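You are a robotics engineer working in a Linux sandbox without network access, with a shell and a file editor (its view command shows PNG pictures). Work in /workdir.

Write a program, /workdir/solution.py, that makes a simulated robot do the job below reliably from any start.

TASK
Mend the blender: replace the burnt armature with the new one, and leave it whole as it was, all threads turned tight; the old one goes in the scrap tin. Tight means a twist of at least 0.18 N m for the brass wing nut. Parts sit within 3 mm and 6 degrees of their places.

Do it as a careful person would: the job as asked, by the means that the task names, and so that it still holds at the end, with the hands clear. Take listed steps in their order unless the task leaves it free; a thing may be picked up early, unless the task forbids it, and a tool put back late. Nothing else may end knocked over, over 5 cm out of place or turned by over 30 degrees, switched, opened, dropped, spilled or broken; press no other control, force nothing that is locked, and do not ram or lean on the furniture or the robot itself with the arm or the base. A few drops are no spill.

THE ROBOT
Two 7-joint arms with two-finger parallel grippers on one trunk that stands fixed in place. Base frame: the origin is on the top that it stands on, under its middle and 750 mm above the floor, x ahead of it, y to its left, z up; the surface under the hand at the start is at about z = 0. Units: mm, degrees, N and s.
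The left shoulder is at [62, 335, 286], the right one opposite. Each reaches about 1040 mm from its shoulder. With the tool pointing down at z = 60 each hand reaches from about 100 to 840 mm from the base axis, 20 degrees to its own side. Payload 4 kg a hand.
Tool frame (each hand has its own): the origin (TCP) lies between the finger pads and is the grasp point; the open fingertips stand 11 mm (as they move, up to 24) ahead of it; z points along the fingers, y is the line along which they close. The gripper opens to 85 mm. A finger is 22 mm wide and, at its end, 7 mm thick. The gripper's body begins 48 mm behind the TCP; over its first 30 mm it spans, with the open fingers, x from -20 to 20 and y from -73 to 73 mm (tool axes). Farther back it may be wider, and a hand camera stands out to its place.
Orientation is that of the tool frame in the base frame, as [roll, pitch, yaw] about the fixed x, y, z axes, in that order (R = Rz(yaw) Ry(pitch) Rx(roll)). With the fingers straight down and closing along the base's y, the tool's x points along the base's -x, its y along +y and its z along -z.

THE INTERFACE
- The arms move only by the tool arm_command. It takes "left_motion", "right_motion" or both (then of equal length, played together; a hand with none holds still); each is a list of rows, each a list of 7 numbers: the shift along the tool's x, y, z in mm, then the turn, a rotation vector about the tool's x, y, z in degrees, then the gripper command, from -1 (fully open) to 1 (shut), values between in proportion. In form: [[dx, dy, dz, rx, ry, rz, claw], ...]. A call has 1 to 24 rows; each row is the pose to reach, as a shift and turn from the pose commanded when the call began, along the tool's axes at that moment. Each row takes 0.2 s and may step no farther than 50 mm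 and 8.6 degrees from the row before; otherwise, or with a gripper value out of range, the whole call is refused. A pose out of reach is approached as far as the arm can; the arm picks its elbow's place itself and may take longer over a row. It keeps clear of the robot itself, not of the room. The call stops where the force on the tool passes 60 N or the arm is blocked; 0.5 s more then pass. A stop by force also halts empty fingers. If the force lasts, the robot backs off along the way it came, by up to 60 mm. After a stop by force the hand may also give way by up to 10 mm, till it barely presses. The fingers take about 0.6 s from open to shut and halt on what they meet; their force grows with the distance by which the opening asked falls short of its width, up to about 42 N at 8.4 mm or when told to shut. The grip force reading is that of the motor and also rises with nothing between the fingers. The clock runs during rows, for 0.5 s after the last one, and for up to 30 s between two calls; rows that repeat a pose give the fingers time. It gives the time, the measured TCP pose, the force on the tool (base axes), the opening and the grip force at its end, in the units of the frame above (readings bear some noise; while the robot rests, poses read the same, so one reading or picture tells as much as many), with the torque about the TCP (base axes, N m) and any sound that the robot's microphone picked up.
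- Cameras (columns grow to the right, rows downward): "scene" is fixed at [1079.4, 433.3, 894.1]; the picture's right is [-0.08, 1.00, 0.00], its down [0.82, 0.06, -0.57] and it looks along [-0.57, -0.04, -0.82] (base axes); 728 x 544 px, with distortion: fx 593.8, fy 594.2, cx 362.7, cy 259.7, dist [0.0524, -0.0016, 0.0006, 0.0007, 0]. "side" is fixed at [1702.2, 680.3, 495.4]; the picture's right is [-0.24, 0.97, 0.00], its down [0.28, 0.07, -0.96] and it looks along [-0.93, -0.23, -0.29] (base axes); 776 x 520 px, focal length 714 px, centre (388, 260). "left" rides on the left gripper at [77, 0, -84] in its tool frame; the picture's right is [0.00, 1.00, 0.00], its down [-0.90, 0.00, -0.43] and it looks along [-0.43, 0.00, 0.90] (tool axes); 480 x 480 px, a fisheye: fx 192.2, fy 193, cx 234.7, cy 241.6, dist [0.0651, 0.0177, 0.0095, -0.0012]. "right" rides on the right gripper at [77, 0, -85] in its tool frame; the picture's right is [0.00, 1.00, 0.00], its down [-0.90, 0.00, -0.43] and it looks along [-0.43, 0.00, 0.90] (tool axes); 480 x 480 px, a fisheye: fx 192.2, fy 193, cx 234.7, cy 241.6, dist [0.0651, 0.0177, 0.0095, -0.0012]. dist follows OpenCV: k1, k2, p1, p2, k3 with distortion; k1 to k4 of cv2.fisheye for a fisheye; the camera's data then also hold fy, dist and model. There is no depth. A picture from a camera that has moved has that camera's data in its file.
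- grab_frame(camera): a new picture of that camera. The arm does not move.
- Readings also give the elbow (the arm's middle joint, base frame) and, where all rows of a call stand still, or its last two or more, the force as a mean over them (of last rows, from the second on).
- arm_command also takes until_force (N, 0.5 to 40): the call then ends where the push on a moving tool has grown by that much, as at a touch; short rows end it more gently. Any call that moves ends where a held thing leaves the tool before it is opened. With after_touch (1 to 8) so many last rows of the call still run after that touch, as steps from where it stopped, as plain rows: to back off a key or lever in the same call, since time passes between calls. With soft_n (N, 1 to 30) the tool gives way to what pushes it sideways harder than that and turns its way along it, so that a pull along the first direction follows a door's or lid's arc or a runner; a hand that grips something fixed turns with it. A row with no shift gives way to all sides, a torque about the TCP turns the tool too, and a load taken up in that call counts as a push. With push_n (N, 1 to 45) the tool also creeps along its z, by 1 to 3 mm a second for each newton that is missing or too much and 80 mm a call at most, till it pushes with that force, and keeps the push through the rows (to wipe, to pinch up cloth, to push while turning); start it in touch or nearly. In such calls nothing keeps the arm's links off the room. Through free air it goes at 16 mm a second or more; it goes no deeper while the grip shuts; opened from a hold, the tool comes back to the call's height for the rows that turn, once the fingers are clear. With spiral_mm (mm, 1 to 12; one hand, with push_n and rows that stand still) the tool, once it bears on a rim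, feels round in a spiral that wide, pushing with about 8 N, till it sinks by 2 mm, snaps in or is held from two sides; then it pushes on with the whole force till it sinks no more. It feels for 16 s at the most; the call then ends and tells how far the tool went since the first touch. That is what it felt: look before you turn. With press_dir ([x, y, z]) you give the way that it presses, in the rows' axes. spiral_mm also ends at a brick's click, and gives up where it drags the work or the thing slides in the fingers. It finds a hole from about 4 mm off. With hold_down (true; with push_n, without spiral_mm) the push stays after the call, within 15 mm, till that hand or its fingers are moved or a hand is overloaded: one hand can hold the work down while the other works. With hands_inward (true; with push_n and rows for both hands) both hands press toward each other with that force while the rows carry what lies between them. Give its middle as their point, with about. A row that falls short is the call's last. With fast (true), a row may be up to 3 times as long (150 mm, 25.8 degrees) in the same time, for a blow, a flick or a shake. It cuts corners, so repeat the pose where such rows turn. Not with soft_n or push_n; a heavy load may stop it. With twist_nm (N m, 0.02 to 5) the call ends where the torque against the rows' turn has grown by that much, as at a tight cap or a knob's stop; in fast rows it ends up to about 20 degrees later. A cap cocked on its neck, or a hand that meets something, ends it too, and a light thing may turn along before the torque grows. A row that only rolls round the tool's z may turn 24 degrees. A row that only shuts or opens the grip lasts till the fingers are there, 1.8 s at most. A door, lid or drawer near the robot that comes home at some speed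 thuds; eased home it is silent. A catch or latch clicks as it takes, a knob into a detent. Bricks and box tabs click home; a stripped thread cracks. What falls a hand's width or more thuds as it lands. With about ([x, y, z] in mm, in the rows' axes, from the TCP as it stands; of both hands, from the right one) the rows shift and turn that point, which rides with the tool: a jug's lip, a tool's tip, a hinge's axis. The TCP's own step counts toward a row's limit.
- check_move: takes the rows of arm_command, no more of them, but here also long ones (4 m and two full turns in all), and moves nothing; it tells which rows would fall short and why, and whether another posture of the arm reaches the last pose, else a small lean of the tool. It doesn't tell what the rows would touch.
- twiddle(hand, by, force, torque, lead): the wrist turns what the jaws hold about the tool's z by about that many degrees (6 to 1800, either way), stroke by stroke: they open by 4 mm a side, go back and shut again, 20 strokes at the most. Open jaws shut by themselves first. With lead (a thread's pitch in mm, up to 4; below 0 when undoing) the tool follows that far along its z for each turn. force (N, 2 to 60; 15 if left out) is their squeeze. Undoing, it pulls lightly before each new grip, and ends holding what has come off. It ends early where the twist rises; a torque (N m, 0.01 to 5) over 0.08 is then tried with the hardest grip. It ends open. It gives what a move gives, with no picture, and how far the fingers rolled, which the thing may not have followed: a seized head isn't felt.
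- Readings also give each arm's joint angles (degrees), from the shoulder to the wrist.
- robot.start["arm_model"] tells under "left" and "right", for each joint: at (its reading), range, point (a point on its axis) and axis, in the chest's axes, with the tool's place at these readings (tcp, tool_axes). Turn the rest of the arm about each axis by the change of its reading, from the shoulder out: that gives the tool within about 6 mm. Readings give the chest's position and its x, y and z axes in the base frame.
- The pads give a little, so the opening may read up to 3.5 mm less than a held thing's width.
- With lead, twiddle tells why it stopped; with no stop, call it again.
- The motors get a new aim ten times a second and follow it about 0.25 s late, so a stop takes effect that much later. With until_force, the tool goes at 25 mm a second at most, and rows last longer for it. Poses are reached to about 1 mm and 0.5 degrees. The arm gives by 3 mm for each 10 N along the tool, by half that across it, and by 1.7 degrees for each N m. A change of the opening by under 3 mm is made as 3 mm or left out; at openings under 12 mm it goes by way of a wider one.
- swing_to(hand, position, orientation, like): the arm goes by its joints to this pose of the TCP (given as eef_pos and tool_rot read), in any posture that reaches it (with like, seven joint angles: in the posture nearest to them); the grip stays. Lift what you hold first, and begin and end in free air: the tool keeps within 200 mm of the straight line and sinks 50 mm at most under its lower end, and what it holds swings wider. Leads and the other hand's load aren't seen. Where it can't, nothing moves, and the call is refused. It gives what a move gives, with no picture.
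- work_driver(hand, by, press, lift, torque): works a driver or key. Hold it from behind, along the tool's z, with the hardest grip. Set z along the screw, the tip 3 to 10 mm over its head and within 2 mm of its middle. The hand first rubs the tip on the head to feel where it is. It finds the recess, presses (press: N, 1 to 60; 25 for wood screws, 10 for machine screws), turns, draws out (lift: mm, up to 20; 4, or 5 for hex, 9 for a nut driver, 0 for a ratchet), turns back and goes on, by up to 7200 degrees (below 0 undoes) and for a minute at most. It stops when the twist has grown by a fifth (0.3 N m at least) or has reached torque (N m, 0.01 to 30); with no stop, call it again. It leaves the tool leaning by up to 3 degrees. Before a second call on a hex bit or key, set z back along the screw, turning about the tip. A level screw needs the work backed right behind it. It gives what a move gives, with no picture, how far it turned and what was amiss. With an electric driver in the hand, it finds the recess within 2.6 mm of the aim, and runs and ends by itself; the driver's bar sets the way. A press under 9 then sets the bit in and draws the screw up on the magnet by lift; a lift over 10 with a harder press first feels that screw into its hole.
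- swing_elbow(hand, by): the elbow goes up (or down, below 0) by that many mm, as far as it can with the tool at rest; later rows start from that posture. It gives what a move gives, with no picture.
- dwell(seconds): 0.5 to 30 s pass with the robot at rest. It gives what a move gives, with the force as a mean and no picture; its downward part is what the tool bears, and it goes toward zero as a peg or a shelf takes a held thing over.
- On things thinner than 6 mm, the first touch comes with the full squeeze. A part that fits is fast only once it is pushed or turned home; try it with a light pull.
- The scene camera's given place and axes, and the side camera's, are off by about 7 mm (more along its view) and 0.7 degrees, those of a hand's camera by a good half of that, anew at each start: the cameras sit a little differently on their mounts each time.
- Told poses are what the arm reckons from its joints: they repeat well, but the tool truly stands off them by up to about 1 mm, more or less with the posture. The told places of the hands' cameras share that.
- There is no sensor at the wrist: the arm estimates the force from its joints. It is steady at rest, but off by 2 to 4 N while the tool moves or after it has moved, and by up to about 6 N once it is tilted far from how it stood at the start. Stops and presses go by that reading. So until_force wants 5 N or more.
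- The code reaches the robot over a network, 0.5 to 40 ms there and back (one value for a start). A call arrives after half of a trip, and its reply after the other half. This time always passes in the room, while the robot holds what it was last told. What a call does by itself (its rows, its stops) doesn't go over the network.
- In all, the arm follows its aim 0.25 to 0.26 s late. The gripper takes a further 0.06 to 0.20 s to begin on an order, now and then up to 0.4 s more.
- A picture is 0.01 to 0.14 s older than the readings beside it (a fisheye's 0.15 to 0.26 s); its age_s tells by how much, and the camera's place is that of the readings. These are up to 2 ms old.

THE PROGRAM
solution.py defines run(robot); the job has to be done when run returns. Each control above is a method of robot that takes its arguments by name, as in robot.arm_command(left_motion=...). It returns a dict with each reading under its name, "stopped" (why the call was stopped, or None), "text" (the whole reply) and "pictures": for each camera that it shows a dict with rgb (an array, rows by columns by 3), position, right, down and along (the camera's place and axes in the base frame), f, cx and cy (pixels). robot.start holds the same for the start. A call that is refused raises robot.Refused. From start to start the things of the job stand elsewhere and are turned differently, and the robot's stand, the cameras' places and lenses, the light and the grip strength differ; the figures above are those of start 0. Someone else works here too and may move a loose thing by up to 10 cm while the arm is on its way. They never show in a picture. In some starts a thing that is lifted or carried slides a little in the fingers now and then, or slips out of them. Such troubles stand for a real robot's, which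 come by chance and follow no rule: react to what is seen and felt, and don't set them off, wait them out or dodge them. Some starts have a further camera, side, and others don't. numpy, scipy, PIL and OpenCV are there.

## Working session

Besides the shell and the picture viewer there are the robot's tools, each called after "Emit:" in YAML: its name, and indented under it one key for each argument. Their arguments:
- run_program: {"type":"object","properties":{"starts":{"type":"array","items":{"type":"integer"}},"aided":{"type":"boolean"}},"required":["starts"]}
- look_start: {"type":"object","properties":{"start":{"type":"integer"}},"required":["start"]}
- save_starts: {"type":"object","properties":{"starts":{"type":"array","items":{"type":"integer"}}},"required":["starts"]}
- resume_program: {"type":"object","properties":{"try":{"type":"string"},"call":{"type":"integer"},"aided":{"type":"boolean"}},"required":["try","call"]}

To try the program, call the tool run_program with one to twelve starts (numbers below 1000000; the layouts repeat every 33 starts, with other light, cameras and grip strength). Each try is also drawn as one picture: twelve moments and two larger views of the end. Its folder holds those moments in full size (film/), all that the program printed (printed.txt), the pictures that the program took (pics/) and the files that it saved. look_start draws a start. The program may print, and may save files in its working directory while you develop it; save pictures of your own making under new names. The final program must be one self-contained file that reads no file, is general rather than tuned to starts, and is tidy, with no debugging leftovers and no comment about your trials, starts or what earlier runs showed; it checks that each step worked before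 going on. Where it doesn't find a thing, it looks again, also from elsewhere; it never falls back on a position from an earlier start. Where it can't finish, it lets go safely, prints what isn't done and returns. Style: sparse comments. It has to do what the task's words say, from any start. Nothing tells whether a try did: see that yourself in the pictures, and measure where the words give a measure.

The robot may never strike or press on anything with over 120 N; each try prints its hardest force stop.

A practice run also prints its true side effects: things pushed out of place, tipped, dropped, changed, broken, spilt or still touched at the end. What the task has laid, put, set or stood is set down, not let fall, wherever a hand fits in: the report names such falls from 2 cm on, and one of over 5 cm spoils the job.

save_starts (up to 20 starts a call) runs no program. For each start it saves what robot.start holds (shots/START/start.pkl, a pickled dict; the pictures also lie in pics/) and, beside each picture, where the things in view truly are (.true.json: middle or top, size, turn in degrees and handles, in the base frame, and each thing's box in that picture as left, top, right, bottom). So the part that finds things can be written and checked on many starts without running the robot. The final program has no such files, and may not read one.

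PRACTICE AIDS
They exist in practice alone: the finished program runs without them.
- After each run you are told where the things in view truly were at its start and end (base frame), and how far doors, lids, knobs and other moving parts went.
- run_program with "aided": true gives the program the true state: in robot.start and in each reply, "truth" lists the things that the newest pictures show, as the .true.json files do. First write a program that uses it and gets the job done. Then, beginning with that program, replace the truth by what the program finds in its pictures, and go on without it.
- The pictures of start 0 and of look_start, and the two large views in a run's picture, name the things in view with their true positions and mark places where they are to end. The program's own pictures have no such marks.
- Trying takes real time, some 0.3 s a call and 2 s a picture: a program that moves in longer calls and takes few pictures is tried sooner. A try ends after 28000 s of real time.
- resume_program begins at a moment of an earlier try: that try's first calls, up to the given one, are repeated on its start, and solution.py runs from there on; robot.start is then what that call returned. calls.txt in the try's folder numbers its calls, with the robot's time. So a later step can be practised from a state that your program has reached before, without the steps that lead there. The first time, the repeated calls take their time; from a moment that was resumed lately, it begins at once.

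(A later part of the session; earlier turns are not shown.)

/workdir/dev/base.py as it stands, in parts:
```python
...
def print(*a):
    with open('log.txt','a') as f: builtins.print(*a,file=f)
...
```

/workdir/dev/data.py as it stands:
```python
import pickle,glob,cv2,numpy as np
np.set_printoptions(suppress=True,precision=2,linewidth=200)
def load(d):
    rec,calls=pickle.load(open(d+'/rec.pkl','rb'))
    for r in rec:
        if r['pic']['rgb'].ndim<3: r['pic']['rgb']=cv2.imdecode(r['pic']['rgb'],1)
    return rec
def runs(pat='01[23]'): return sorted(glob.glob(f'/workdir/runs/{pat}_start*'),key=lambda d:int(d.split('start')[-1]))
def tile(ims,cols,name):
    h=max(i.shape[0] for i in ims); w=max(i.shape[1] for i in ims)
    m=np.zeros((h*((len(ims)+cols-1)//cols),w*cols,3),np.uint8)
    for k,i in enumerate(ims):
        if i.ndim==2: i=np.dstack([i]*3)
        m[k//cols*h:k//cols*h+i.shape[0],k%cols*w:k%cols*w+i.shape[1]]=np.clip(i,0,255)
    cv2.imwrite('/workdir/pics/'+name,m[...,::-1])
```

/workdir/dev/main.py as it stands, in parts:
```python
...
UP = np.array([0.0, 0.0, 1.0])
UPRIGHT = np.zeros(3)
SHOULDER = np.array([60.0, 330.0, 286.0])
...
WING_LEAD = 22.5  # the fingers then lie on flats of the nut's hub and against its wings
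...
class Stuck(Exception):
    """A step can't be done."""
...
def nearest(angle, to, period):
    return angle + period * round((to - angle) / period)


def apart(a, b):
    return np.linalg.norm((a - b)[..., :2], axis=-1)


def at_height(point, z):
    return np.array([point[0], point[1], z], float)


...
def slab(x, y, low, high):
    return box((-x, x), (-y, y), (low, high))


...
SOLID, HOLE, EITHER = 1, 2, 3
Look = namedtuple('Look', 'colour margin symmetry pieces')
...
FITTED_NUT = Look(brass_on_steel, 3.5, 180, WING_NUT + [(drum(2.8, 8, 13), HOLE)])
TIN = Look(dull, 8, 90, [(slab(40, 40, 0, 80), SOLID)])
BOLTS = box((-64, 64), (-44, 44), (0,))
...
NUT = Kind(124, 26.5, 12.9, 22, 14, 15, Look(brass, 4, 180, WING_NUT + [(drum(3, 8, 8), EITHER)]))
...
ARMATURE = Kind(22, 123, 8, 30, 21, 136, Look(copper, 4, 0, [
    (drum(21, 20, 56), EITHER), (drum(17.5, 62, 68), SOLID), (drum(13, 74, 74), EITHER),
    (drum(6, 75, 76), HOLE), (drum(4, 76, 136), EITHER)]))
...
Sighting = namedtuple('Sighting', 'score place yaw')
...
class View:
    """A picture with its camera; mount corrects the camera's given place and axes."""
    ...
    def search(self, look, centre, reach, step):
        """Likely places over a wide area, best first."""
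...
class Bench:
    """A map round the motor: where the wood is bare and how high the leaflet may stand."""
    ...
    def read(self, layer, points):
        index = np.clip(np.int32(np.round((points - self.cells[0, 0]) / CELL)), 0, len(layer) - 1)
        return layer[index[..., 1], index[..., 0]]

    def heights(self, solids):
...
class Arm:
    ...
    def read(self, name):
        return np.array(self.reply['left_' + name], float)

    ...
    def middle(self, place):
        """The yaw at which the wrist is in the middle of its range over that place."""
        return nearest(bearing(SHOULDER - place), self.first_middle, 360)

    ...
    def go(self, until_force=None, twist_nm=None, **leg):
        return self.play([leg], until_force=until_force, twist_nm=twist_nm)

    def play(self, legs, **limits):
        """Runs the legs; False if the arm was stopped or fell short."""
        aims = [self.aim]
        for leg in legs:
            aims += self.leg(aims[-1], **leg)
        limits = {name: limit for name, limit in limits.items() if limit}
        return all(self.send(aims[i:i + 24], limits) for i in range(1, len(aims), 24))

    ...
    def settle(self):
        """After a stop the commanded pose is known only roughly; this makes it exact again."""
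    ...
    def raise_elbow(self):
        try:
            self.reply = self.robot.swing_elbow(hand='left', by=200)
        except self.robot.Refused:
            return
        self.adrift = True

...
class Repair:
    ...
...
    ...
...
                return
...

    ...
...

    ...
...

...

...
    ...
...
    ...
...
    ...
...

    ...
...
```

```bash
        self.motor = rough._replace(yaw=nearest(rough.yaw, self.arm.middle(rough.place) if first else guess.yaw, 180))
        high = self.look_round(rough.place, SURVEY_Z)
        plates = [view.locate(PLATE, rough.place, 30, 1) for view in high]
        marks = [(view, point, view.pixels(one.place + turn(nearest(one.yaw, self.motor.yaw, 180)) @ point))
                 for view, one in zip(high, plates) for point in BOLTS]
        trust = 1 if first else 100
        motor, mount = adjust(marks, self.motor, self.mount, trust)
        views = list(high)
        for reach in (7, 5, 3):
            for view in views:
                view.mount = mount
            marks = [mark for view in views for mark in motor_marks(view, motor, reach, self.nuts if first else ())]
            motor, mount = adjust(marks, motor, self.mount, trust)
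            if motor.score > 0.7:
                return False
            if len(views) == len(high):
                views += self.look_round(motor.place, self.carry_height() - 10 * first)
        self.motor, self.mount = motor, mount
        self.survey = high
        self.bench = Bench(motor.place, high)
        return True

    def check_motor(self):
        """Whether the motor still stands where it was measured; if not, it is measured anew."""
        view = self.look()
        errors = [np.linalg.norm(view.pixels(self.on_motor(*point)) - pixel)
                  for _, point, pixel in motor_marks(view, self.motor, 5)]
        per_mm = view.picture['f'] / view.camera()[0][2]
        if len(errors) >= 2 and np.median(errors) < 1.5 * per_mm:
            return True
        if not any(self.measure_motor(self.motor) for _ in range(2)):
            raise Stuck('the motor has moved and is not to be seen')
        return False

    def sightings(self, look, around, step, views=()):
        """Likely places of a thing on the bench: in the views at hand, then from more and more places."""
        def looks():
            yield from views
            for side in (None, 0, 180, 90, 270):
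                place = around if side is None else self.motor.place + 110 * heading(self.motor.yaw + side)
                place = SHOULDER + (place - SHOULDER) * min(1, 600 / apart(place, SHOULDER))
                self.travel(place, self.arm.middle(place), max(self.carry_height(), 240))
                yield self.look()

        tried = []
        for view in looks():
            for one in view.search(look, around, 360 if views else 240, step)[:8]:
                beside_motor = np.any(np.abs((one.place - self.motor.place) @ turn(self.motor.yaw))[:2] > (75, 55))
                fresh = all(apart(one.place, other) > 15 for other in tried)
                if self.bench.read(self.bench.top, one.place) and beside_motor and fresh:
                    tried.append(one.place)
                    yield one

    def find_tin(self):
        around, views = (self.tin.place, ()) if self.tin else (self.motor.place, self.survey)
        for one in self.sightings(TIN, around, 2, views):
            if one.score > 0.58:
                self.tin = one
                return
        raise Stuck('the scrap tin is nowhere to be seen')

    def find(self, part):
        kind = part.kind
        views = self.survey if part is self.new and part.place is None else ()
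        around = at_height(self.motor.place if part.place is None else part.place, BLOCK_FLOOR * (kind is ARMATURE))
        others = [other.place for other in self.covers if other is not part and other.place is not None]
        for one in self.sightings(kind.look, around, 1, views):
            if any(apart(one.place, other) < 18 for other in others) or apart(one.place, SHOULDER) > 820:
                continue
            if apart(one.place, self.tin.place) < 50 or one.score < (0.3 if kind is NUT else 0.45):
                continue
            toward = heading(bearing(one.place - SHOULDER))
            place = SHOULDER + toward * min(apart(one.place, SHOULDER) - 40, 660)
            self.travel(place, self.arm.middle(place), HOVER_Z)
            close = self.look().locate(kind.look, one.place, 15, 0.5)
            if close.score > (0.45 if kind is NUT else 0.6):
                self.note(part, close)
                return
        raise Stuck(f'the {part.name} is not to be seen standing on the bench')

    def note(self, part, sighting):
        part.place = sighting.place
        if part.kind.look.symmetry:
            part.yaw = nearest(sighting.yaw, part.yaw, 180)
        if part is self.new:
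            part.yaw = self.motor.yaw
            self.obstacles['block'] = at_height(part.place, 0) + drum(43, 0, 45)

    def seen_in_hand(self, part, lead):
        """How far the held part is off along the tool's x, and how far it is turned in the fingers."""
        view = self.look()
        foot = self.arm.position + part.kind.grip * self.arm.axes[:, 2]
        yaw = self.arm.aim.yaw - lead
        yaws = yaw + (np.arange(-8, 8.1, 0.5) if part.kind.look.symmetry else np.zeros(1))
        one = view.match(part.kind.look, foot, yaws, 6, 0.2)
        return ((one.place - foot) @ self.arm.axes[:, 0] if one.score > 0.4 else np.inf), one.yaw - yaw

    # Planning

    def on_motor(self, x, y, z):
        return self.motor.place + turn(self.motor.yaw) @ [x, y, z]

    def seat(self, part):
        return self.on_motor(part.offset, 0, part.kind.seat + part.kind.grip)

    def stroke(self):
        """The yaws between which the wrist turns a nut; at both, the fingers pass beside the shaft."""
        wanted = self.arm.middle(self.motor.place) - 90
        low = nearest(self.motor.yaw, wanted, 180)
        low += np.clip(wanted - low, -WING_LEAD, WING_LEAD)
        return low, low + 180

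    def carry_height(self):
        return max(HOVER_Z, CARRY_Z + self.arm.load.kind.grip) if self.arm.load else HOVER_Z

    def heights(self, without):
        body = (slab(75, 55, 0, 13), slab(48, 42, 0, 92), slab(49, 15, 0, 140), drum(17, 0, 168))
        solids = [self.motor.place + piece @ turn(self.motor.yaw).T for piece in body]
        solids += [self.tin.place + slab(44, 44, 0, 82) @ turn(self.tin.yaw).T, *self.obstacles.values()]
        for part in self.covers + [self.new]:
            if part is not without and part.place is not None:
                shape = slab(43, 13, 0, 49) if part.kind is BRACKET else drum(part.kind.radius, 0, part.kind.height)
                solids.append(part.place + shape @ turn(part.yaw).T)
        return self.bench.heights(solids)

    def free_spot(self, part, yaws, lean):
        """A bare, roomy place near the motor where the hand fits in, and the yaw for it."""
        kind, cells, heights = part.kind, self.bench.cells, self.heights(part)
        room = ndimage.distance_transform_edt(self.bench.bare & (heights < 1)) * CELL - kind.radius
        stretch = apart(cells, SHOULDER)
        merit = np.minimum(room, 40) - 0.1 * apart(cells, self.motor.place) - 0.2 * np.maximum(stretch - 600, 0)
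        usable = (room > 8) & (stretch < 690) & (stretch > 280)
        spots = cells[usable][np.argsort(-merit[usable])]
        for margin in (15, 5):
            wide = widened(heights, margin)
            for spot in spots:
                for yaw in yaws:
                    poses = [tool_axes(yaw - back, lean) for back in ((0, 2 * WING_LEAD) if kind is NUT else (0,))]
                    if abs(yaw - self.arm.middle(spot)) < 125 and all(
                            self.bench.admits(wide, self.grip_point(kind, spot, axes), axes, kind.opening)
                            for axes in poses):
                        return spot, yaw
        raise Stuck(f'there is no room on the bench for the {part.name}')

    @staticmethod
    def grip_point(kind, place, axes):
        dip = 11 * abs(axes[2, 0]) + (kind.opening / 2 + 7) * abs(axes[2, 1])
        reach = fingertip(kind.width)
        return place + UP * max(kind.grip - reach, dip + 1) - reach * axes[:, 2]

    def plan_grip(self, part):
        """Yaw and lean to take the part with: upright and with room to spare, where that can be."""
        kind, heights = part.kind, self.heights(part)
        best = part.yaw - WING_LEAD * (kind is NUT)
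        yaws = sorted(best + np.arange(-360, 361, kind.look.symmetry or 15), key=lambda yaw: abs(yaw - best))
        yaws = [yaw for yaw in yaws if abs(yaw - self.arm.middle(part.place)) < 160]
        home = bearing(SHOULDER - part.place)
        for by, margin in ((0, 15), (0, 5), (8, 5), (16, 5), (0, 0), (8, 0), (16, 0), (25, 0)):
            wide = widened(heights, margin)
            for toward in (0, 45, -45, 90, -90, 135, -135, 180) if by else (0,):
                for yaw in yaws:
                    lean = leaning(home + toward, by)
                    axes = tool_axes(yaw, lean)
                    tcp = self.grip_point(kind, part.place, axes)
                    if in_reach(tcp + 45 * UP, axes) and self.bench.admits(wide, tcp, axes, kind.opening):
                        return yaw, lean
        raise Stuck(f'the hand cannot get at the {part.name}')

    # Moving

    def rest_right_hand(self):
        start = self.robot.start
        inverse = Rotation.from_euler('xyz', start['right_tool_rot'], degrees=True).inv()
        way = inverse.apply([0, min(0, -120 - start['right_eef_pos'][1]), 0])
        self.robot.arm_command(right_motion=[[*(way * k / 12).tolist(), 0, 0, 0, -1] for k in range(1, 13)])

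    def travel(self, place, yaw, z=None, lean=UPRIGHT):
        """Goes up, across over everything on the bench and down to z."""
        arm = self.arm
        end = at_height(place, self.carry_height() if z is None else z)
        height = max(self.carry_height(), end[2])
        if self.bench:
            crossed = self.bench.read(self.bench.ground, np.linspace(arm.aim.at, end, 30)).max()
            height = max(height, self.carry_height() + crossed - 150)
        if apart(arm.aim.at, end) < 1 and abs(arm.aim.at[2] - end[2]) < 1 and np.array_equal(lean, arm.aim.lean):
            legs = [dict(at=end, yaw=yaw, spin=8 if np.linalg.norm(arm.aim.at - end) > 0.01 else 22)]
        else:
            legs = [dict(at=self.above(arm.aim.at, max(height, arm.aim.at[2]), arm.aim.lean)),
                    dict(at=self.above(end, height, lean), yaw=yaw, lean=lean), dict(at=end)]
        if not arm.play(legs):
            arm.aim = Aim(end, yaw, lean, arm.aim.opening) if not arm.reply['stopped'] else arm.aim
            arm.settle()
            if np.linalg.norm(arm.position - end) > 4:
                raise Stuck('the arm does not get through')

    @staticmethod
    def above(point, z, lean):
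        """The point at height z, drawn toward the shoulder as far as the reach demands."""
        point = at_height(point, z)
        for _ in range(40):
            if not in_reach(point, tool_axes(0, lean)):
                point = point + 5 * heading(bearing(SHOULDER - point))
        return point

    def hover(self, part, yaw):
        """Brings the hand over the part's seat; yaw is a function, as the motor may have been turned."""
        for _ in range(3):
            self.travel(self.seat(part), yaw())
            if self.check_motor():
                return
        raise Stuck('the motor does not stay put')

    def grip(self, part):
        self.arm.go(opening=0)
        return abs(self.arm.read('opening') - part.kind.width) < 2.5

    def let_go(self, part, rise):
        self.arm.load = None
        self.arm.play([dict(opening=part.kind.opening), dict(at=self.arm.aim.at + rise * UP, step=12)])

    def park(self, part):
        """Sets the held part down on a place that it sees to be bare."""
        arm, kind, lean = self.arm, part.kind, self.arm.aim.lean
        yaws = arm.aim.yaw + np.array([0] if lean.any() else [0, -90, 90, -180, 180])
        for _ in range(4):
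            spot, yaw = (part.place, self.plan_grip(part)[0]) if part is self.new else self.free_spot(part, yaws, lean)
            tcp = self.grip_point(kind, spot, tool_axes(yaw, lean))
            part.yaw += yaw - arm.aim.yaw
            self.travel(tcp, yaw)
            if part is self.new or self.is_bare(spot, kind.radius):
                if arm.go(at=tcp + 60 * UP) and arm.go(at=tcp + 20 * UP, step=5, until_force=12) and part.place is None:
                    offset = self.seen_in_hand(part, WING_LEAD * (kind is NUT))[0]
                    part.bias = offset if abs(offset) < 2.5 else 0.0
                for _ in range(2):
                    arm.go(at=tcp - 4 * UP, step=3, until_force=8)
                    if arm.position[2] < tcp[2] + 7:
                        part.place = spot
                        self.let_go(part, 35)
                        return
            self.obstacles[len(self.obstacles)] = spot + drum(kind.radius, 0, 30)
        raise Stuck(f'the {part.name} could not be set down')

    def is_bare(self, spot, radius):
        points = grid(spot, radius, 1)
        amount, clear = self.look().sample(wood, points)
        arm = self.arm
        ahead = ((points - spot) @ arm.axes[:, 0] > -8) & (apart(points, spot) < radius)
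        return np.mean((amount * clear)[ahead]) > 0.8

    def pick(self, part):
        """Takes the part from the bench; gives how it is shifted and turned in the fingers."""
        arm, kind = self.arm, part.kind
        for _ in range(8):
            yaw, lean = self.plan_grip(part)
            axes = tool_axes(yaw, lean)
            near = self.grip_point(kind, part.place, axes) + UP * (48 if kind is ARMATURE else 35)
            arm.go(opening=kind.opening)
            self.travel(near, yaw, near[2], lean)
            seen = self.look().locate(kind.look, part.place, 12, 0.25)
            if seen.score < 0.55:
                self.find(part)
                continue
            moved = apart(seen.place, part.place) > 5
            turned = nearest(seen.yaw - part.yaw, 0, 180) if kind.look.symmetry else 0
            self.note(part, seen)
            if moved or abs(turned) > 12:
                continue
            axes = tool_axes(yaw + turned, lean)
            tcp = self.grip_point(kind, part.place + part.bias * heading(yaw), axes)
            arm.go(at=at_height(tcp, near[2]), yaw=yaw + turned, hold=1)
            arm.go(at=tcp, step=5, hold=1, until_force=12)
            if arm.position[2] > tcp[2] + 2 or not (self.grip(part) or lean.any() and arm.read('opening') > 5):
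                self.let_go(part, near[2] - arm.aim.at[2])
                continue
            arm.load = part
            if kind is ARMATURE:
                arm.go(at=tcp + 45 * UP, step=4)
                return 0.0, 0.0
            arm.go(at=tcp + 20 * UP, step=10)
            if not lean.any():
                offset, twisted = self.seen_in_hand(part, -WING_LEAD * (kind is NUT))
                if abs(offset - part.bias) < 2:
                    return offset - part.bias, twisted * (kind is BRACKET)
            self.park(part)
        raise Stuck(f'the {part.name} could not be picked up')

    # Taking apart

    def take_off(self, part):
        arm, kind = self.arm, part.kind
        slipped = False
        for _ in range(4):
            arm.go(opening=kind.opening)
            self.hover(part, lambda: self.motor.yaw)
            try:
                if self.unscrew(part) if kind is NUT else self.pull_off(part):
                    arm.go(at=at_height(arm.aim.at, self.carry_height()), step=7)
                    return self.scrap(part) if part is self.burnt else self.park(part)
                self.let_go(part, HOVER_Z - arm.aim.at[2])
                if slipped and part is not self.burnt:
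                    return self.find(part)
            except Slipped:
                slipped = True
        raise Stuck(f'the {part.name} does not come off')

    def pull_off(self, part):
        arm, seat = self.arm, self.seat(part)
        arm.go(at=seat, step=5, hold=1, until_force=12)
        if arm.position[2] > seat[2] + 2 or not self.grip(part):
            return False
        arm.load, part.yaw = part, arm.aim.yaw
        if part.kind is COUPLER:
            arm.go(at=seat + 24 * UP, step=2, hold=3)
            if arm.read('ft_force')[2] < -9:
                arm.go(at=seat, step=2)
                return False
        return True

    def regrip(self, nut, z, yaw):
        """Lets go of the nut, turns the wrist back over its wings and takes it again."""
        at = at_height(self.seat(nut), z)
        self.arm.play([dict(opening=NUT.opening), dict(at=at + 17 * UP, lean=UPRIGHT, step=9, hold=1),
                       dict(yaw=yaw, spin=22.5, hold=1)])
        self.arm.go(at=at, step=5, hold=1, until_force=14)
        return self.arm.position[2] < z + 2 and self.grip(nut)

    def wings(self, nut, lift):
        """The yaw of a nut's wings on its stud, or None if it isn't there."""
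        self.arm.go(opening=NUT.opening)
        self.hover(nut, lambda: nearest(self.motor.yaw + 180 * (nut.offset > 0), self.arm.middle(self.motor.place), 360))
        seen = self.look().locate(FITTED_NUT, self.on_motor(nut.offset, 0, NUT.seat + lift), 3, 0.25)
        return seen.yaw if seen.score > 0.3 else None

    def unscrew(self, nut):
        arm, lift, yaw = self.arm, 0.0, None
        for _ in range(24):
            low, high = self.stroke()
            if yaw is None:
                wings = self.wings(nut, lift)
                if wings is None:
                    return False
                yaw = nearest(wings + WING_LEAD, low + 70, 180)
            z = self.seat(nut)[2] + lift
            if not self.regrip(nut, z, yaw):
                yaw = None
                continue
            before = arm.position[2]
            gain = PITCH * (high - yaw) / 360
            arm.go(at=at_height(arm.aim.at, z + (4 if lift > THREAD - 0.8 else gain)), yaw=high, spin=20, hold=1)
            if arm.position[2] - before > 2.2:
                arm.load, nut.yaw = nut, high - WING_LEAD
                return True
            lift, yaw = min(lift + gain, THREAD), low
        return False

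    def scrap(self, part):
        """Leans the armature into a corner of the tin, which is too short for it to lie in."""
        arm = self.arm
        for _ in range(4):
            corner, yaw, lean, rest = self.plan_scrap(part)
            self.travel(rest - 10 * heading(corner), yaw, rest[2] + 85, lean)
            if self.tin_stands():
                arm.go(at=rest + 10 * UP - 5 * heading(corner), step=5, until_force=12)
                if self.tin_stands():
                    arm.go(at=at_height(arm.aim.at, rest[2] - 8), step=2, until_force=8)
                    if arm.position[2] < rest[2] + 16:
                        arm.load = None
                        back = -tool_axes(yaw, lean)[:, 2]
                        arm.play([dict(opening=14), dict(opening=30, hold=2), dict(at=arm.aim.at + 60 * back, step=10)])
                        self.obstacles['scrap'] = self.tin.place + drum(90, 0, 120)
                        return
            arm.go(at=at_height(arm.aim.at, rest[2] + 85), step=10)
            self.find_tin()
        raise Stuck('the burnt armature does not go into the tin')

    def plan_scrap(self, part):
        home = bearing(SHOULDER - self.tin.place)
        heights = widened(self.heights(part), 5)
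        corners = [nearest(self.tin.yaw + 45 + 90 * k, home, 360) for k in range(4)]
        for corner in sorted(corners, key=lambda corner: abs(corner - home)):
            lean = leaning(corner, 32)
            yaw = nearest(corner + 45, self.arm.middle(self.tin.place), 90)
            axes = tool_axes(yaw, lean)
            rest = self.tin.place - 14 * heading(corner) + TIN_FLOOR * UP - ARMATURE.grip * axes[:, 2]
            if in_reach(rest + 85 * UP, axes) and self.bench.admits(heights, rest + 15 * UP, axes, ARMATURE.opening):
                return corner, yaw, lean, rest
        raise Stuck('the hand cannot get at the tin')

    def tin_stands(self):
        seen = self.look().locate(TIN, self.tin.place, 25, 1)
        return seen.score > 0.4 and apart(seen.place, self.tin.place) < 9

    # Putting together

    def put_on(self, part):
        arm, kind = self.arm, part.kind
        for _ in range(5):
            try:
                shift, twisted = self.pick(part)
                held_at = arm.aim.yaw
                self.hover(part, lambda: self.stroke()[1] if kind is NUT else self.motor.yaw - twisted)
                part.yaw += arm.aim.yaw - held_at
                if self.insert(part, self.seat(part) + shift * heading(arm.aim.yaw) + THREAD * UP * (kind is NUT)):
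                    break
                self.park(part)
            except Slipped:
                part.place = at_height(arm.position, part.place[2])
                arm.go(opening=kind.opening)
                self.find(part)
        else:
            raise Stuck(f'the {part.name} does not go on')
        part.place = arm.load = None
        if kind is NUT:
            self.screw_down(part)
        self.let_go(part, HOVER_Z - arm.aim.at[2])
        if kind is COUPLER:
            self.press_home(part)

    def insert(self, part, seat):
        """Lowers the held part to its seat; where it lands on something, tries again a little aside."""
        arm, kind = self.arm, part.kind
        tip = {NUT.seat: 137, ARMATURE.seat: 90}.get(kind.seat, 158) + kind.grip
        forces, slack = ((9, 22, 22), 13) if kind is COUPLER else ((9, 14, 14), 2.2)
        nudges = [(0, 0)] + [(radius, angle) for radius in (1.3, 2.6) for angle in (0, 180, 90, 270)]
        for radius, angle in nudges:
            aim = seat + radius * heading(arm.aim.yaw + angle)
            arm.go(at=at_height(aim, tip + 6), step=12, hold=1)
            for force in forces:
                arm.go(at=aim - UP * (force * 0.3 + 1.5), step=3, until_force=force)
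                if arm.position[2] < seat[2] + 1.2:
                    break
                aim = at_height(arm.position, seat[2]) if apart(arm.position, seat) < 4 else aim
            if arm.position[2] < seat[2] + slack:
                return abs(arm.read('opening') - kind.width) < 2.5
            arm.go(at=at_height(arm.aim.at, tip + 6), step=6)
            arm.settle()
        return False

    def screw_down(self, nut):
        arm, lift, holding = self.arm, THREAD, True
        arm.go(at=at_height(arm.aim.at, arm.position[2] - 3))
        for _ in range(26):
            low, high = self.stroke()
            z = self.seat(nut)[2] + max(lift, 0)
            if not holding and not self.regrip(nut, z, high):
                wings = self.wings(nut, max(lift, 0))
                if wings is None or not self.regrip(nut, z, nearest(wings - WING_LEAD, high - 70, 180)):
                    raise Stuck(f'the {nut.name} cannot be gripped on its stud')
            holding = False
            for _ in range(12):
                if arm.go(at=arm.aim.at - UP * PITCH * (arm.aim.yaw - low) / 360, yaw=low,
                          spin=15 if lift > 0.7 else 4, twist_nm=0.6 if lift > 0.7 else 0.45):
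                    break
                if self.tighten(low):
                    if lift > 2.2:
                        raise Stuck(f'the {nut.name} binds before it is home')
                    return
            lift -= PITCH / 2
        raise Stuck(f'the {nut.name} does not come tight')

    def tighten(self, low):
        """Turns on in small steps while the twist grows; False if the nut still runs free."""
        twists = []
        while len(twists) < 16 and self.arm.aim.yaw > low - 35:
            self.arm.go(yaw=self.arm.aim.yaw - 3, spin=1.5)
            twists.append(self.arm.twist())
            if len(twists) >= 3 and np.mean(twists[-3:]) > TIGHT_NM - 0.04:
                return True
            if len(twists) >= 6 and np.mean(twists[-3:]) < 0.2:
                break
        return False

    def press_home(self, coupler):
        arm = self.arm
        top = self.on_motor(0, 0, COUPLER.seat + COUPLER.height + fingertip(0))
        arm.go(at=top + 22 * UP)
        arm.settle()
        arm.go(opening=0)
        for extra in (0, 5):
            arm.go(at=top - 14 * UP, step=1.5, until_force=36)
            arm.go(at=arm.aim.at - extra * UP, step=1, hold=2)
            proud = arm.position[2] - top[2]
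            arm.go(at=top + 22 * UP, step=8)
            if proud < 1.5:
                return
        raise Stuck(f'the {coupler.name} stands {proud:.0f} mm proud of its seat')

    def withdraw(self):
        """Sets down whatever is still held and takes the hand clear."""
        arm = self.arm
        try:
            if arm.load:
                self.park(arm.load)
        except (Stuck, Slipped, self.robot.Refused):
            if arm.load:
                arm.go(at=at_height(arm.aim.at, arm.load.kind.grip - 4), step=5, until_force=8)
        arm.load = None
        arm.go(opening=max(arm.aim.opening, min(float(arm.read('opening')) + 10, 85)))
        arm.go(at=self.above(arm.aim.at, max(arm.aim.at[2], 300), arm.aim.lean), step=15)


def run(robot):
    repair = Repair(robot)
    steps = repair.steps()
    try:
        while steps:
            _, step, arguments = steps[0]
            step(*arguments)
            steps.pop(0)
        print('The blender is mended.')
    except (Stuck, Slipped, robot.Refused) as trouble:
        print(f'Stopped: {trouble}. Not done: {"; ".join(name for name, _, _ in steps)}.')
    repair.withdraw()
E
cat > hooks.py <<'E'


# ---- development hooks ----
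import pickle, builtins, traceback, time
np.set_printoptions(suppress=True, precision=1, linewidth=250)
REC=[]; CALLS=[]; STACK=[]; NOW=[0]
def log(*a):
    with open('log.txt','a') as f: builtins.print('%6.1f'%NOW[0],' '*len(STACK),*a,file=f)
def fmt(x):
    if isinstance(x,Part): return x.name
    if isinstance(x,Sighting): return '<%.2f %s %.1f>'%x
    if isinstance(x,(tuple,list)): return '('+','.join(fmt(y) for y in x[:5])+')'
    if isinstance(x,float): return '%.2f'%x
    if isinstance(x,Look): return x.colour.__name__
    if isinstance(x,View) or callable(x): return '.'
    return str(x)
def wrap(cls,name,quiet=False):
    f=getattr(cls,name)
    def g(s,*a,**k):
        d=name+' '+' '.join(x.colour.__name__ if isinstance(x,Look) else fmt(x) for x in a)
        if not quiet: log('>',d)
        mute=bool(STACK) and STACK[-1].startswith(('search','motor_'))
        STACK.append(d)
        try: r=f(s,*a,**k)
        except Exception as e: STACK.pop(); log('EXC',name,repr(e)); raise
        STACK.pop()
        if r is not None and not mute: log('=',d if quiet else name,fmt(r))
        if name=='measure_motor': log('MOTOR',fmt(s.motor),s.mount.round(2).tolist())
        return r
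    setattr(cls,name,g)
for n in 'find_motor measure_motor find_tin find park pick take_off unscrew scrap put_on insert screw_down tighten press_home withdraw recover'.split():
    if hasattr(Repair,n): wrap(Repair,n)
for n in 'check_motor seen_in_hand free_spot plan_grip plan_scrap is_bare tin_stands wings'.split():
    if hasattr(Repair,n): wrap(Repair,n,True)
for n in 'locate search'.split(): wrap(View,n,True)
class Spy:
    def __init__(s,r): s._r=r; s.start=r.start; s.Refused=r.Refused; s.last=r.start
    def __getattr__(s,n):
        def g(**k):
            r=getattr(s._r,n)(**k)
            if n=='grab_frame':
                pic=dict(r['pictures'][k['camera']]); pic['rgb']=cv2.imencode('.png',pic['rgb'])[1]; l=s.last
                REC.append(dict(tag=' / '.join(STACK),pic=pic,truth=r.get('truth'),pose=(np.array(l['left_eef_pos']),Rotation.from_euler('xyz',l['left_tool_rot'],degrees=True).as_matrix()),w=l['left_opening'],t=l['t'],mount=JOB[0].mount))
                log('. pic',len(REC)-1)
            else:
                s.last=r; NOW[0]=r['t']; CALLS.append({a:b for a,b in r.items() if a!='pictures'})
                ex=[x for x in r['text'].split('\n') if x and not x.startswith(('t:','left_','right_','chest','left joints','right joints','stops so')) and 'as was asked' not in x and 'amount asked' not in x]
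                log('. #%d'%(len(CALLS)+len(REC)),n[:5],np.array(r['left_eef_pos']),'y%.0f'%((r['left_tool_rot'][2]+180)%360-360),'F',np.array(r['left_ft_force']),'Tz',r['left_wrist_torque'][2],'w',r['left_opening'],'STOP' if r['stopped'] else '',*(['!!',ex] if ex else []))
            return r
        return g
JOB=[]
_init=Repair.__init__
def _i(s,r): JOB[:]=[s]; _init(s,r)
Repair.__init__=_i
_run=run
def run(robot):
    try: _run(Spy(robot))
    except Exception: log(traceback.format_exc()); builtins.print(traceback.format_exc()[-600:])
    finally: pickle.dump((REC,CALLS),open('rec.pkl','wb'))
E
cat > build.sh <<'E'
#!/bin/sh
# build.sh [extra.py]: solution.py = main.py + hooks (+ extra); build.sh clean: final file
cd /workdir/dev
if [ "$1" = clean ]; then cp main.py ../solution.py; else cat main.py hooks.py "$@" > ../solution.py; fi
python -m py_compile ../solution.py
E
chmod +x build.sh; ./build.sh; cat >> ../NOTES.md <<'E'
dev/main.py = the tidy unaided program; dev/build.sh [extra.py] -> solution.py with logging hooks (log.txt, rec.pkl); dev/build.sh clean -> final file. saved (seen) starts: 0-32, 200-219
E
cat > t12.py <<'E'
from data import *
from main import *
M=np.array([595,494,0.]); o=[]
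for s in list(range(33))+list(range(200,220)):
    st=pickle.load(open(f'../shots/{s}/start.pkl','rb'))
    f=sorted([(one.score,apart(one.place,M),c) for c,p in st['pictures'].items() for one in motor_candidates(View(p))],reverse=True)
    g=[x for x in f if x[1]<60]; b=[x for x in f if x[1]>=60]
    o.append('%d:%.2f(%.0f%s)/%.2f'%(s,g[0][0],g[0][1],g[0][2][:2],b[0][0]))
print(*o)
E
time python t12.py
```

```text
0:0.55(9si)/0.14 1:0.54(19si)/0.09 2:0.57(17sc)/0.09 3:0.56(13si)/0.17 4:0.56(5si)/0.20 5:0.56(1si)/0.11 6:0.57(2si)/0.07 7:0.52(2si)/0.07 8:0.59(12sc)/0.09 9:0.56(8si)/0.14 10:0.54(11si)/0.11 11:0.58(6si)/0.11 12:0.57(4si)/0.19 13:0.57(4sc)/0.13 14:0.59(23sc)/0.10 15:0.59(26si)/0.17 16:0.54(2si)/0.12 17:0.54(4si)/0.10 18:0.55(6si)/0.09 19:0.57(4si)/0.19 20:0.54(15sc)/0.09 21:0.54(11sc)/0.08 22:0.58(9si)/0.17 23:0.59(35si)/0.14 24:0.56(27sc)/0.15 25:0.58(10sc)/0.20 26:0.59(15sc)/0.16 27:0.57(1si)/0.17 28:0.57(17si)/0.10 29:0.53(10sc)/0.19 30:0.50(7ri)/0.12 31:0.55(15sc)/0.13 32:0.58(7si)/0.07 200:0.58(32sc)/0.14 201:0.55(5sc)/0.21 202:0.56(13sc)/0.18 203:0.52(15si)/0.14 204:0.56(7si)/0.08 205:0.58(11si)/0.11 206:0.62(30si)/0.11 207:0.54(2sc)/0.10 208:0.58(6si)/0.16 209:0.57(4si)/0.14 210:0.55(13si)/0.23 211:0.54(10si)/0.07 212:0.59(11si)/0.17 213:0.57(17si)/0.16 214:0.57(1si)/0.19 215:0.57(18sc)/0.14 216:0.57(25sc)/0.12 217:0.54(7sc)/0.14 218:0.58(22sc)/0.07 219:0.55(16sc)/0.23
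real	1m13.918s
user	1m9.479s
sys	0m1.901s
```

```bash
cd /workdir/dev && cat > t13.py <<'E'
from data import *
import data, time
from main import *
C=pickle.load(open('cal.pkl','rb')); ims=[]
class Rb: pass
for d in runs()[3:]:
    R=load(d); x=C[d]; rb=Rb(); rb.start=pickle.load(open('../shots/%s/start.pkl'%d.split('start')[-1],'rb'))
    j=Repair(rb); j.motor=Sighting(0,at_height(x[6:8],0),nearest(x[8],j.arm.middle(at_height(x[6:8],0)),180))
    vs=[View(r['pic'],x[:6]) for r in R[:3]]; j.bench=Bench(j.motor.place,vs); j.survey=vs; t0=time.time()
    j.find_tin(); t1=time.time()
    one=next(o for o in j.sightings(ARMATURE.look,j.motor.place+10*UP,1,vs) if o.score>.45 and apart(o.place,SHOULDER)<820); j.note(j.new,one); t2=time.time()
    N=[np.array(t['centre']) for t in R[0]['truth'] if 'new' in t['name']][0]; o=[]
    for p in j.covers:
        y0=j.stroke()[1] if p.kind is NUT else j.motor.yaw
        s,y=j.free_spot(p,y0+np.array([0,-90,90,-180,180]),UPRIGHT); p.place=s; p.yaw=y-WING_LEAD*(p.kind is NUT); o.append('%.0f/%.0f'%(y,apart(s,SHOULDER)))
    print(d[-7:],j.tin.place[:2],apart(one.place,N).round(1),*o,'|',*['%.0f'%j.plan_grip(p)[0] for p in j.covers+[j.new]],np.round(j.plan_scrap(j.burnt)[:2]),np.diff([t0,t1,t2,time.time()]).round(1))
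    H=j.heights(None); im=np.dstack([j.bench.bare*120+(H>0)*100,j.bench.top*100,np.minimum(H*2,255)]).astype('u1')[30:-30,30:-30]
    ims.append(cv2.resize(im,None,fx=2.3,fy=2.3,interpolation=cv2.INTER_NEAREST))
data.tile(ims,4,'a.png')
E
python t13.py
```

```text
_start3 [775.33 658.31] 1.9 315/517 135/594 157/581 67/496 225/407 225/412 | 345 135 112 202 225 225 225 [-181.  224.] [5.1 0.4 0.2]
_start4 [774.76 660.22] 2.8 -225/598 -225/439 -112/520 -202/408 -135/319 -225/315 | -225 -225 -157 -247 -135 -225 -135 [-183. -138.] [5.7 0.4 0.1]
_start5 [774.39 658.28] 1.9 -225/598 -225/438 -292/446 -202/567 -135/495 -135/379 | -225 -225 -157 -247 -135 -135 -135 [-181. -136.] [5.2 0.4 0.2]
_start6 [774.81 657.97] 0.8 -225/598 -225/600 -112/520 -202/487 -225/411 -135/436 | -225 -225 -157 -247 -225 -135 -135 [-181. -136.] [5.7 0.4 0.2]
_start7 [774.46 658.34] 1.4 135/598 135/600 157/423 247/520 225/283 225/477 | 135 135 112 202 225 225 225 [-181.  224.] [5.3 0.4 0.2]
_start8 [774.84 658.07] 1.4 135/598 315/487 67/476 247/417 225/433 225/545 | 135 315 202 202 225 225 225 [-183.  222.] [5.3 0.4 0.2]
_start9 [774.65 658.74] 2.8 -225/598 -225/439 -292/495 -202/380 -135/282 -225/651 | -225 -225 -157 -247 -135 -225 -135 [-181. -136.] [5.5 0.3 0.1]
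start10 [779.63 657.45] 2.5 315/517 135/594 67/451 157/443 225/610 225/531 | 285 135 202 112 225 225 225 [-179.  226.] [5.1 0.4 0.1]
start11 [772.45 658.52] 0.7 -225/598 -225/466 -202/535 -112/480 -135/407 -225/636 | -225 -225 -247 -157 -135 -225 -135 [-181. -136.] [5.1 0.3 0.1]
start12 [774.24 656.43] 1.4 -225/598 -225/438 -113/520 -203/454 -135/284 -135/416 | -225 -225 -158 -248 -135 -135 -135 [-181. -136.] [5.  0.3 0.2]
start13 [776.13 660.87] 5.7 315/518 135/595 68/452 158/587 225/397 225/531 | 315 135 203 113 225 225 225 [-181.  224.] [5.5 0.4 0.1]
start14 [774.67 659.  ] 2.1 135/598 315/516 67/491 247/443 225/602 225/401 | 135 285 202 202 225 225 225 [-183.  222.] [4.9 0.3 0.2]
```

View /workdir/pics/a.png

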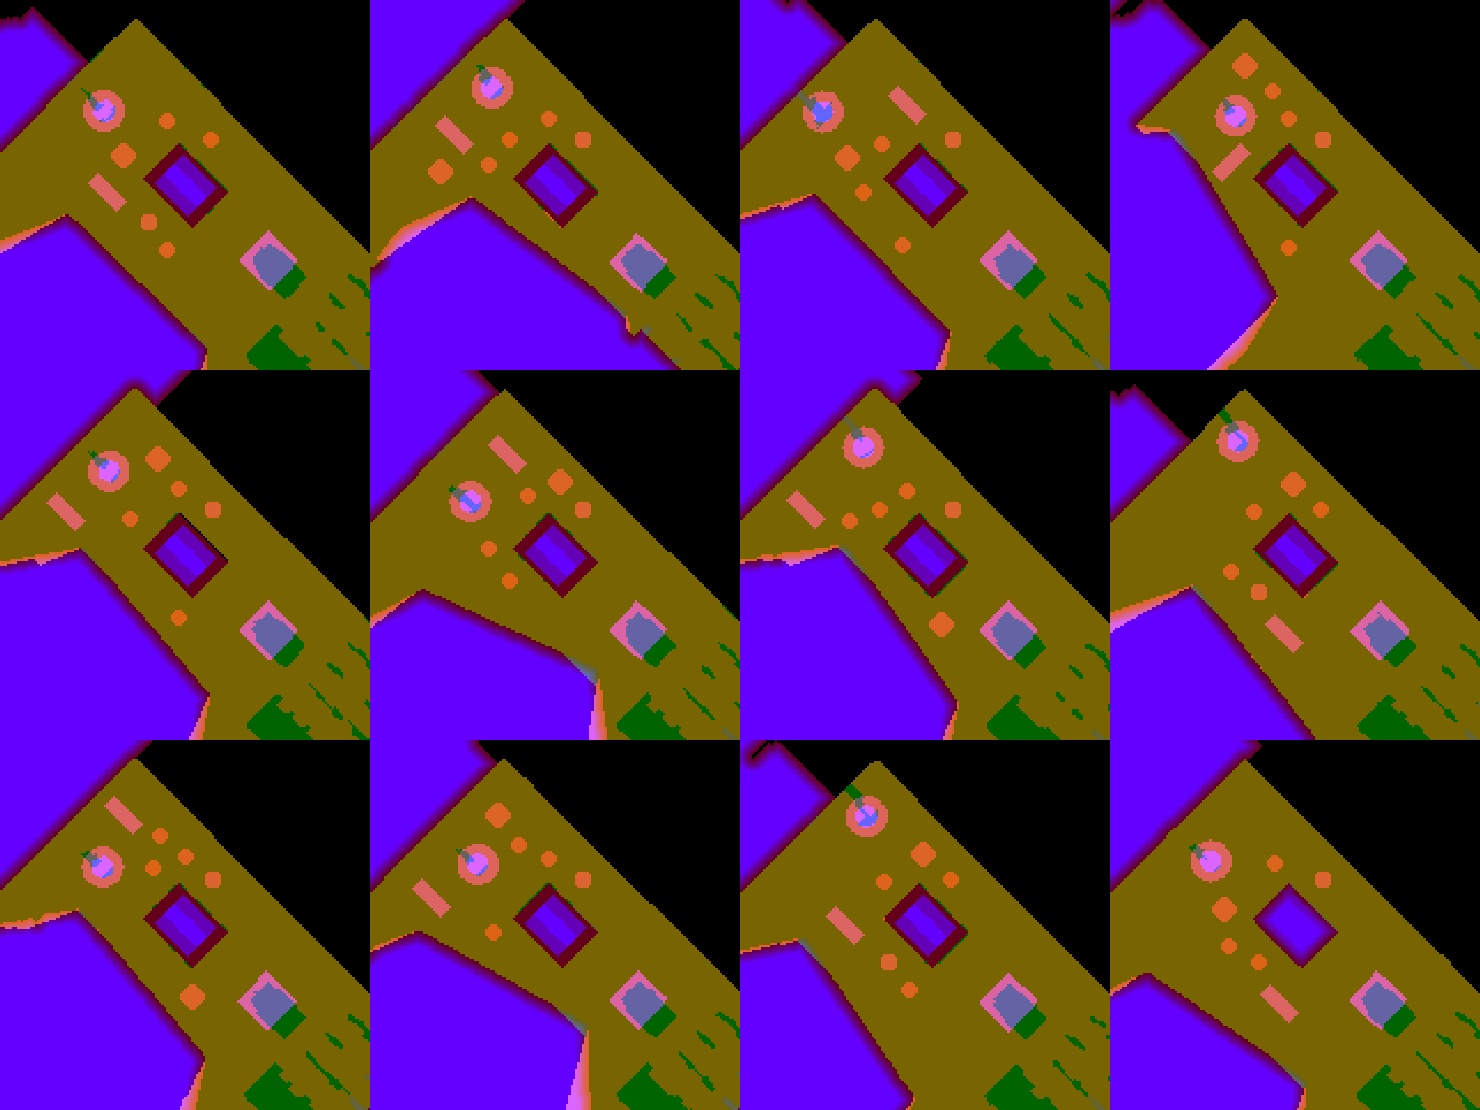

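```bash
cd /workdir/dev && cat > ed.py <<'E'
def edit(*pairs,file='/workdir/dev/main.py'):
    s=open(file).read()
    for a,b in pairs:
        assert s.count(a)==1,(s.count(a),a)
        s=s.replace(a,b)
    open(file,'w').write(s)
def func(name,new,file='/workdir/dev/main.py'):
    import re
    s=open(file).read()
    m=list(re.finditer(r'^( *)def %s\('%name,s,re.M)); assert len(m)==1,(name,len(m)); m=m[0]
    e=re.compile(r'\n+^ {0,%d}\S'%len(m[1]),re.M).search(s,m.end())
    open(file,'w').write(s[:m.start()]+new.strip('\n')+(s[e.start():] if e else '\n'))
E
python - <<'E'
from ed import *
edit(("TIN = Look(dull, 8, 90, [(slab(40, 40, 0, 80), SOLID)])","TIN = Look(dull, 8, 90, [(slab(40, 40, 0, 80), EITHER), (slab(40, 40, 60, 80), SOLID)])"),
("""        for by, margin in ((0, 15), (0, 5), (8, 5), (16, 5), (0, 0), (8, 0), (16, 0), (25, 0)):""","""        for by, margin in ((0, 10), (0, 5), (8, 5), (16, 5), (0, 0), (8, 0), (16, 0), (25, 0)):"""))
func('travel','''
    def travel(self, place, yaw, z=None, lean=UPRIGHT):
        """Goes up, across over everything on the bench and down to z."""
        arm = self.arm
        end = at_height(place, self.carry_height() if z is None else z)
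        if np.linalg.norm(arm.aim.at - end) < 0.01 and np.array_equal(lean, arm.aim.lean) and not arm.adrift:
            if arm.go(yaw=yaw, spin=22.5):
                return
        height = max(self.carry_height(), end[2])
        if self.bench:
            crossed = self.bench.read(self.bench.ground, np.linspace(arm.aim.at, end, 30)).max()
            height = max(height, self.carry_height() + crossed - 150)
        for _ in range(2):
            over = [dict(at=self.above(arm.aim.at, max(height, arm.aim.at[2]), arm.aim.lean)),
                    dict(at=self.above(end, height, lean), yaw=yaw, lean=lean)]
            if arm.play(over + [dict(at=end)]):
                return
            if arm.reply['stopped']:
                break
            arm.raise_elbow()
            arm.settle()
        raise Stuck('the arm does not get through')
''')
E
./build.sh
```

```text
(no output)
```

Emit:
run_program:
  starts: [15,16,17]
  aided: true

```text
start 15: the program ran to its end; ended at 1033 s after 552 calls; force stops 0; side effects: none; picture: runs/015_start15/film.png
truly, at the start (base frame, mm): new armature middle [400.0, 338.0, 78.0], turned 79.0 degrees; cream cooling fan middle [595.0, 494.0, 106.0], turned 45.0 degrees; top bracket middle [595.0, 494.0, 108.0], turned 45.0 degrees; red water slinger middle [595.0, 494.0, 138.0], turned 45.0 degrees; black jar coupler middle [595.0, 494.0, 155.0], turned 45.0 degrees; brass wing nut middle [571.0, 470.0, 132.0], turned 45.0 degrees; brass wing nut middle [619.0, 518.0, 132.0], turned 45.0 degrees; burnt armature middle [595.0, 494.0, 90.0], turned 45.0 degrees; mixer tray top [771.0, 657.0, 4.0], turned 45.0 degrees; blender leaflet middle [385.0, 612.0, 133.0], turned 45.0 degrees; blender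 motor frame middle [595.0, 494.0, 69.0], turned 45.0 degrees; wooden armature block middle [400.0, 338.0, 12.0], turned 79.0 degrees
truly, at the end (base frame, mm): new armature middle [595.0, 494.0, 90.0], turned 79.0 degrees; cream cooling fan middle [595.0, 494.0, 106.0], turned 9.0 degrees; top bracket middle [595.0, 495.0, 108.0], turned 46.0 degrees; red water slinger middle [595.0, 495.0, 138.0], turned 46.0 degrees; black jar coupler middle [596.0, 495.0, 155.0], turned 46.0 degrees; brass wing nut middle [571.0, 470.0, 132.0], turned -131.0 degrees; brass wing nut middle [619.0, 518.0, 132.0], turned 51.0 degrees; burnt armature middle [752.0, 656.0, 53.0], turned 30.0 degrees; mixer tray top [771.0, 657.0, 4.0], turned 45.0 degrees; blender motor frame middle [595.0, 494.0, 69.0], turned 45.0 degrees; blender leaflet middle [385.0, 612.0, 133.0], turned 45.0 degrees; scrap tin middle [771.0, 657.0, 40.0], turned 45.0 degrees; wooden armature block middle [399.0, 337.0, 12.0], turned 79.0 degrees
The blender is mended.

start 16: the program ran to its end; ended at 1044 s after 576 calls; force stops 0; side effects: none; picture: runs/015_start16/film.png
truly, at the start (base frame, mm): new armature middle [471.0, 243.0, 78.0], turned 60.0 degrees; cream cooling fan middle [595.0, 494.0, 106.0], turned 45.0 degrees; top bracket middle [595.0, 494.0, 108.0], turned 45.0 degrees; red water slinger middle [595.0, 494.0, 138.0], turned 45.0 degrees; black jar coupler middle [595.0, 494.0, 155.0], turned 45.0 degrees; brass wing nut middle [571.0, 470.0, 132.0], turned 45.0 degrees; brass wing nut middle [619.0, 518.0, 132.0], turned 45.0 degrees; burnt armature middle [595.0, 494.0, 90.0], turned 45.0 degrees; mixer tray top [771.0, 657.0, 4.0], turned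 45.0 degrees; wooden armature block middle [471.0, 243.0, 12.0], turned 60.0 degrees; blender leaflet middle [508.0, 728.0, 133.0], turned 31.0 degrees; blender motor frame middle [595.0, 494.0, 69.0], turned 45.0 degrees
truly, at the end (base frame, mm): new armature middle [595.0, 494.0, 90.0], turned 58.0 degrees; cream cooling fan middle [596.0, 494.0, 106.0], turned 43.0 degrees; top bracket middle [595.0, 494.0, 108.0], turned 45.0 degrees; red water slinger middle [595.0, 494.0, 138.0], turned 45.0 degrees; black jar coupler middle [596.0, 494.0, 155.0], turned 45.0 degrees; brass wing nut middle [571.0, 470.0, 132.0], turned -130.0 degrees; brass wing nut middle [619.0, 518.0, 132.0], turned -127.0 degrees; burnt armature middle [746.0, 658.0, 53.0], turned 55.0 degrees; mixer tray top [765.0, 658.0, 4.0], turned 44.0 degrees; blender motor frame middle [595.0, 494.0, 69.0], turned 45.0 degrees; blender leaflet middle [508.0, 728.0, 133.0], turned 31.0 degrees; scrap tin middle [765.0, 658.0, 40.0], turned 44.0 degrees; wooden armature block middle [471.0, 243.0, 12.0], turned 60.0 degrees
Stopped: the jar coupler stands 2 mm proud of its seat. Not done: fit the jar coupler.

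start 17: the program ran to its end; ended at 176 s after 124 calls; force stops 0; side effects: none; picture: runs/015_start17/film.png
truly, at the start (base frame, mm): new armature middle [563.0, 306.0, 78.0], turned 29.0 degrees; cream cooling fan middle [595.0, 494.0, 106.0], turned 45.0 degrees; top bracket middle [595.0, 494.0, 108.0], turned 45.0 degrees; red water slinger middle [595.0, 494.0, 138.0], turned 45.0 degrees; black jar coupler middle [595.0, 494.0, 155.0], turned 45.0 degrees; brass wing nut middle [571.0, 470.0, 132.0], turned 45.0 degrees; brass wing nut middle [619.0, 518.0, 132.0], turned 45.0 degrees; burnt armature middle [595.0, 494.0, 90.0], turned 45.0 degrees; mixer tray top [771.0, 657.0, 4.0], turned 45.0 degrees; blender leaflet middle [400.0, 659.0, 133.0], turned 34.0 degrees; blender motor frame middle [595.0, 494.0, 69.0], turned 45.0 degrees
truly, at the end (base frame, mm): new armature middle [563.0, 306.0, 78.0], turned 29.0 degrees; cream cooling fan middle [595.0, 494.0, 106.0], turned 45.0 degrees; top bracket middle [595.0, 494.0, 108.0], turned 45.0 degrees; red water slinger middle [595.0, 494.0, 138.0], turned 45.0 degrees; black jar coupler middle [339.0, 436.0, 12.0], turned -45.0 degrees; brass wing nut middle [571.0, 470.0, 132.0], turned 45.0 degrees; brass wing nut middle [619.0, 518.0, 132.0], turned 45.0 degrees; burnt armature middle [595.0, 494.0, 90.0], turned 45.0 degrees; mixer tray top [771.0, 657.0, 4.0], turned 45.0 degrees; blender leaflet middle [400.0, 659.0, 133.0], turned 34.0 degrees; blender motor frame middle [595.0, 494.0, 69.0], turned 45.0 degrees; wooden armature block middle [563.0, 306.0, 12.0], turned 29.0 degrees
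Stopped: the jar coupler could not be set down. Not done: take off the jar coupler; take off the water slinger; take off the first wing nut; take off the second wing nut; take off the top bracket; take off the cooling fan; put the burnt armature in the tin; fit the new armature; fit the cooling fan; fit the top bracket; fit the second wing nut; fit the first wing nut; fit the water slinger; fit the jar coupler.
```

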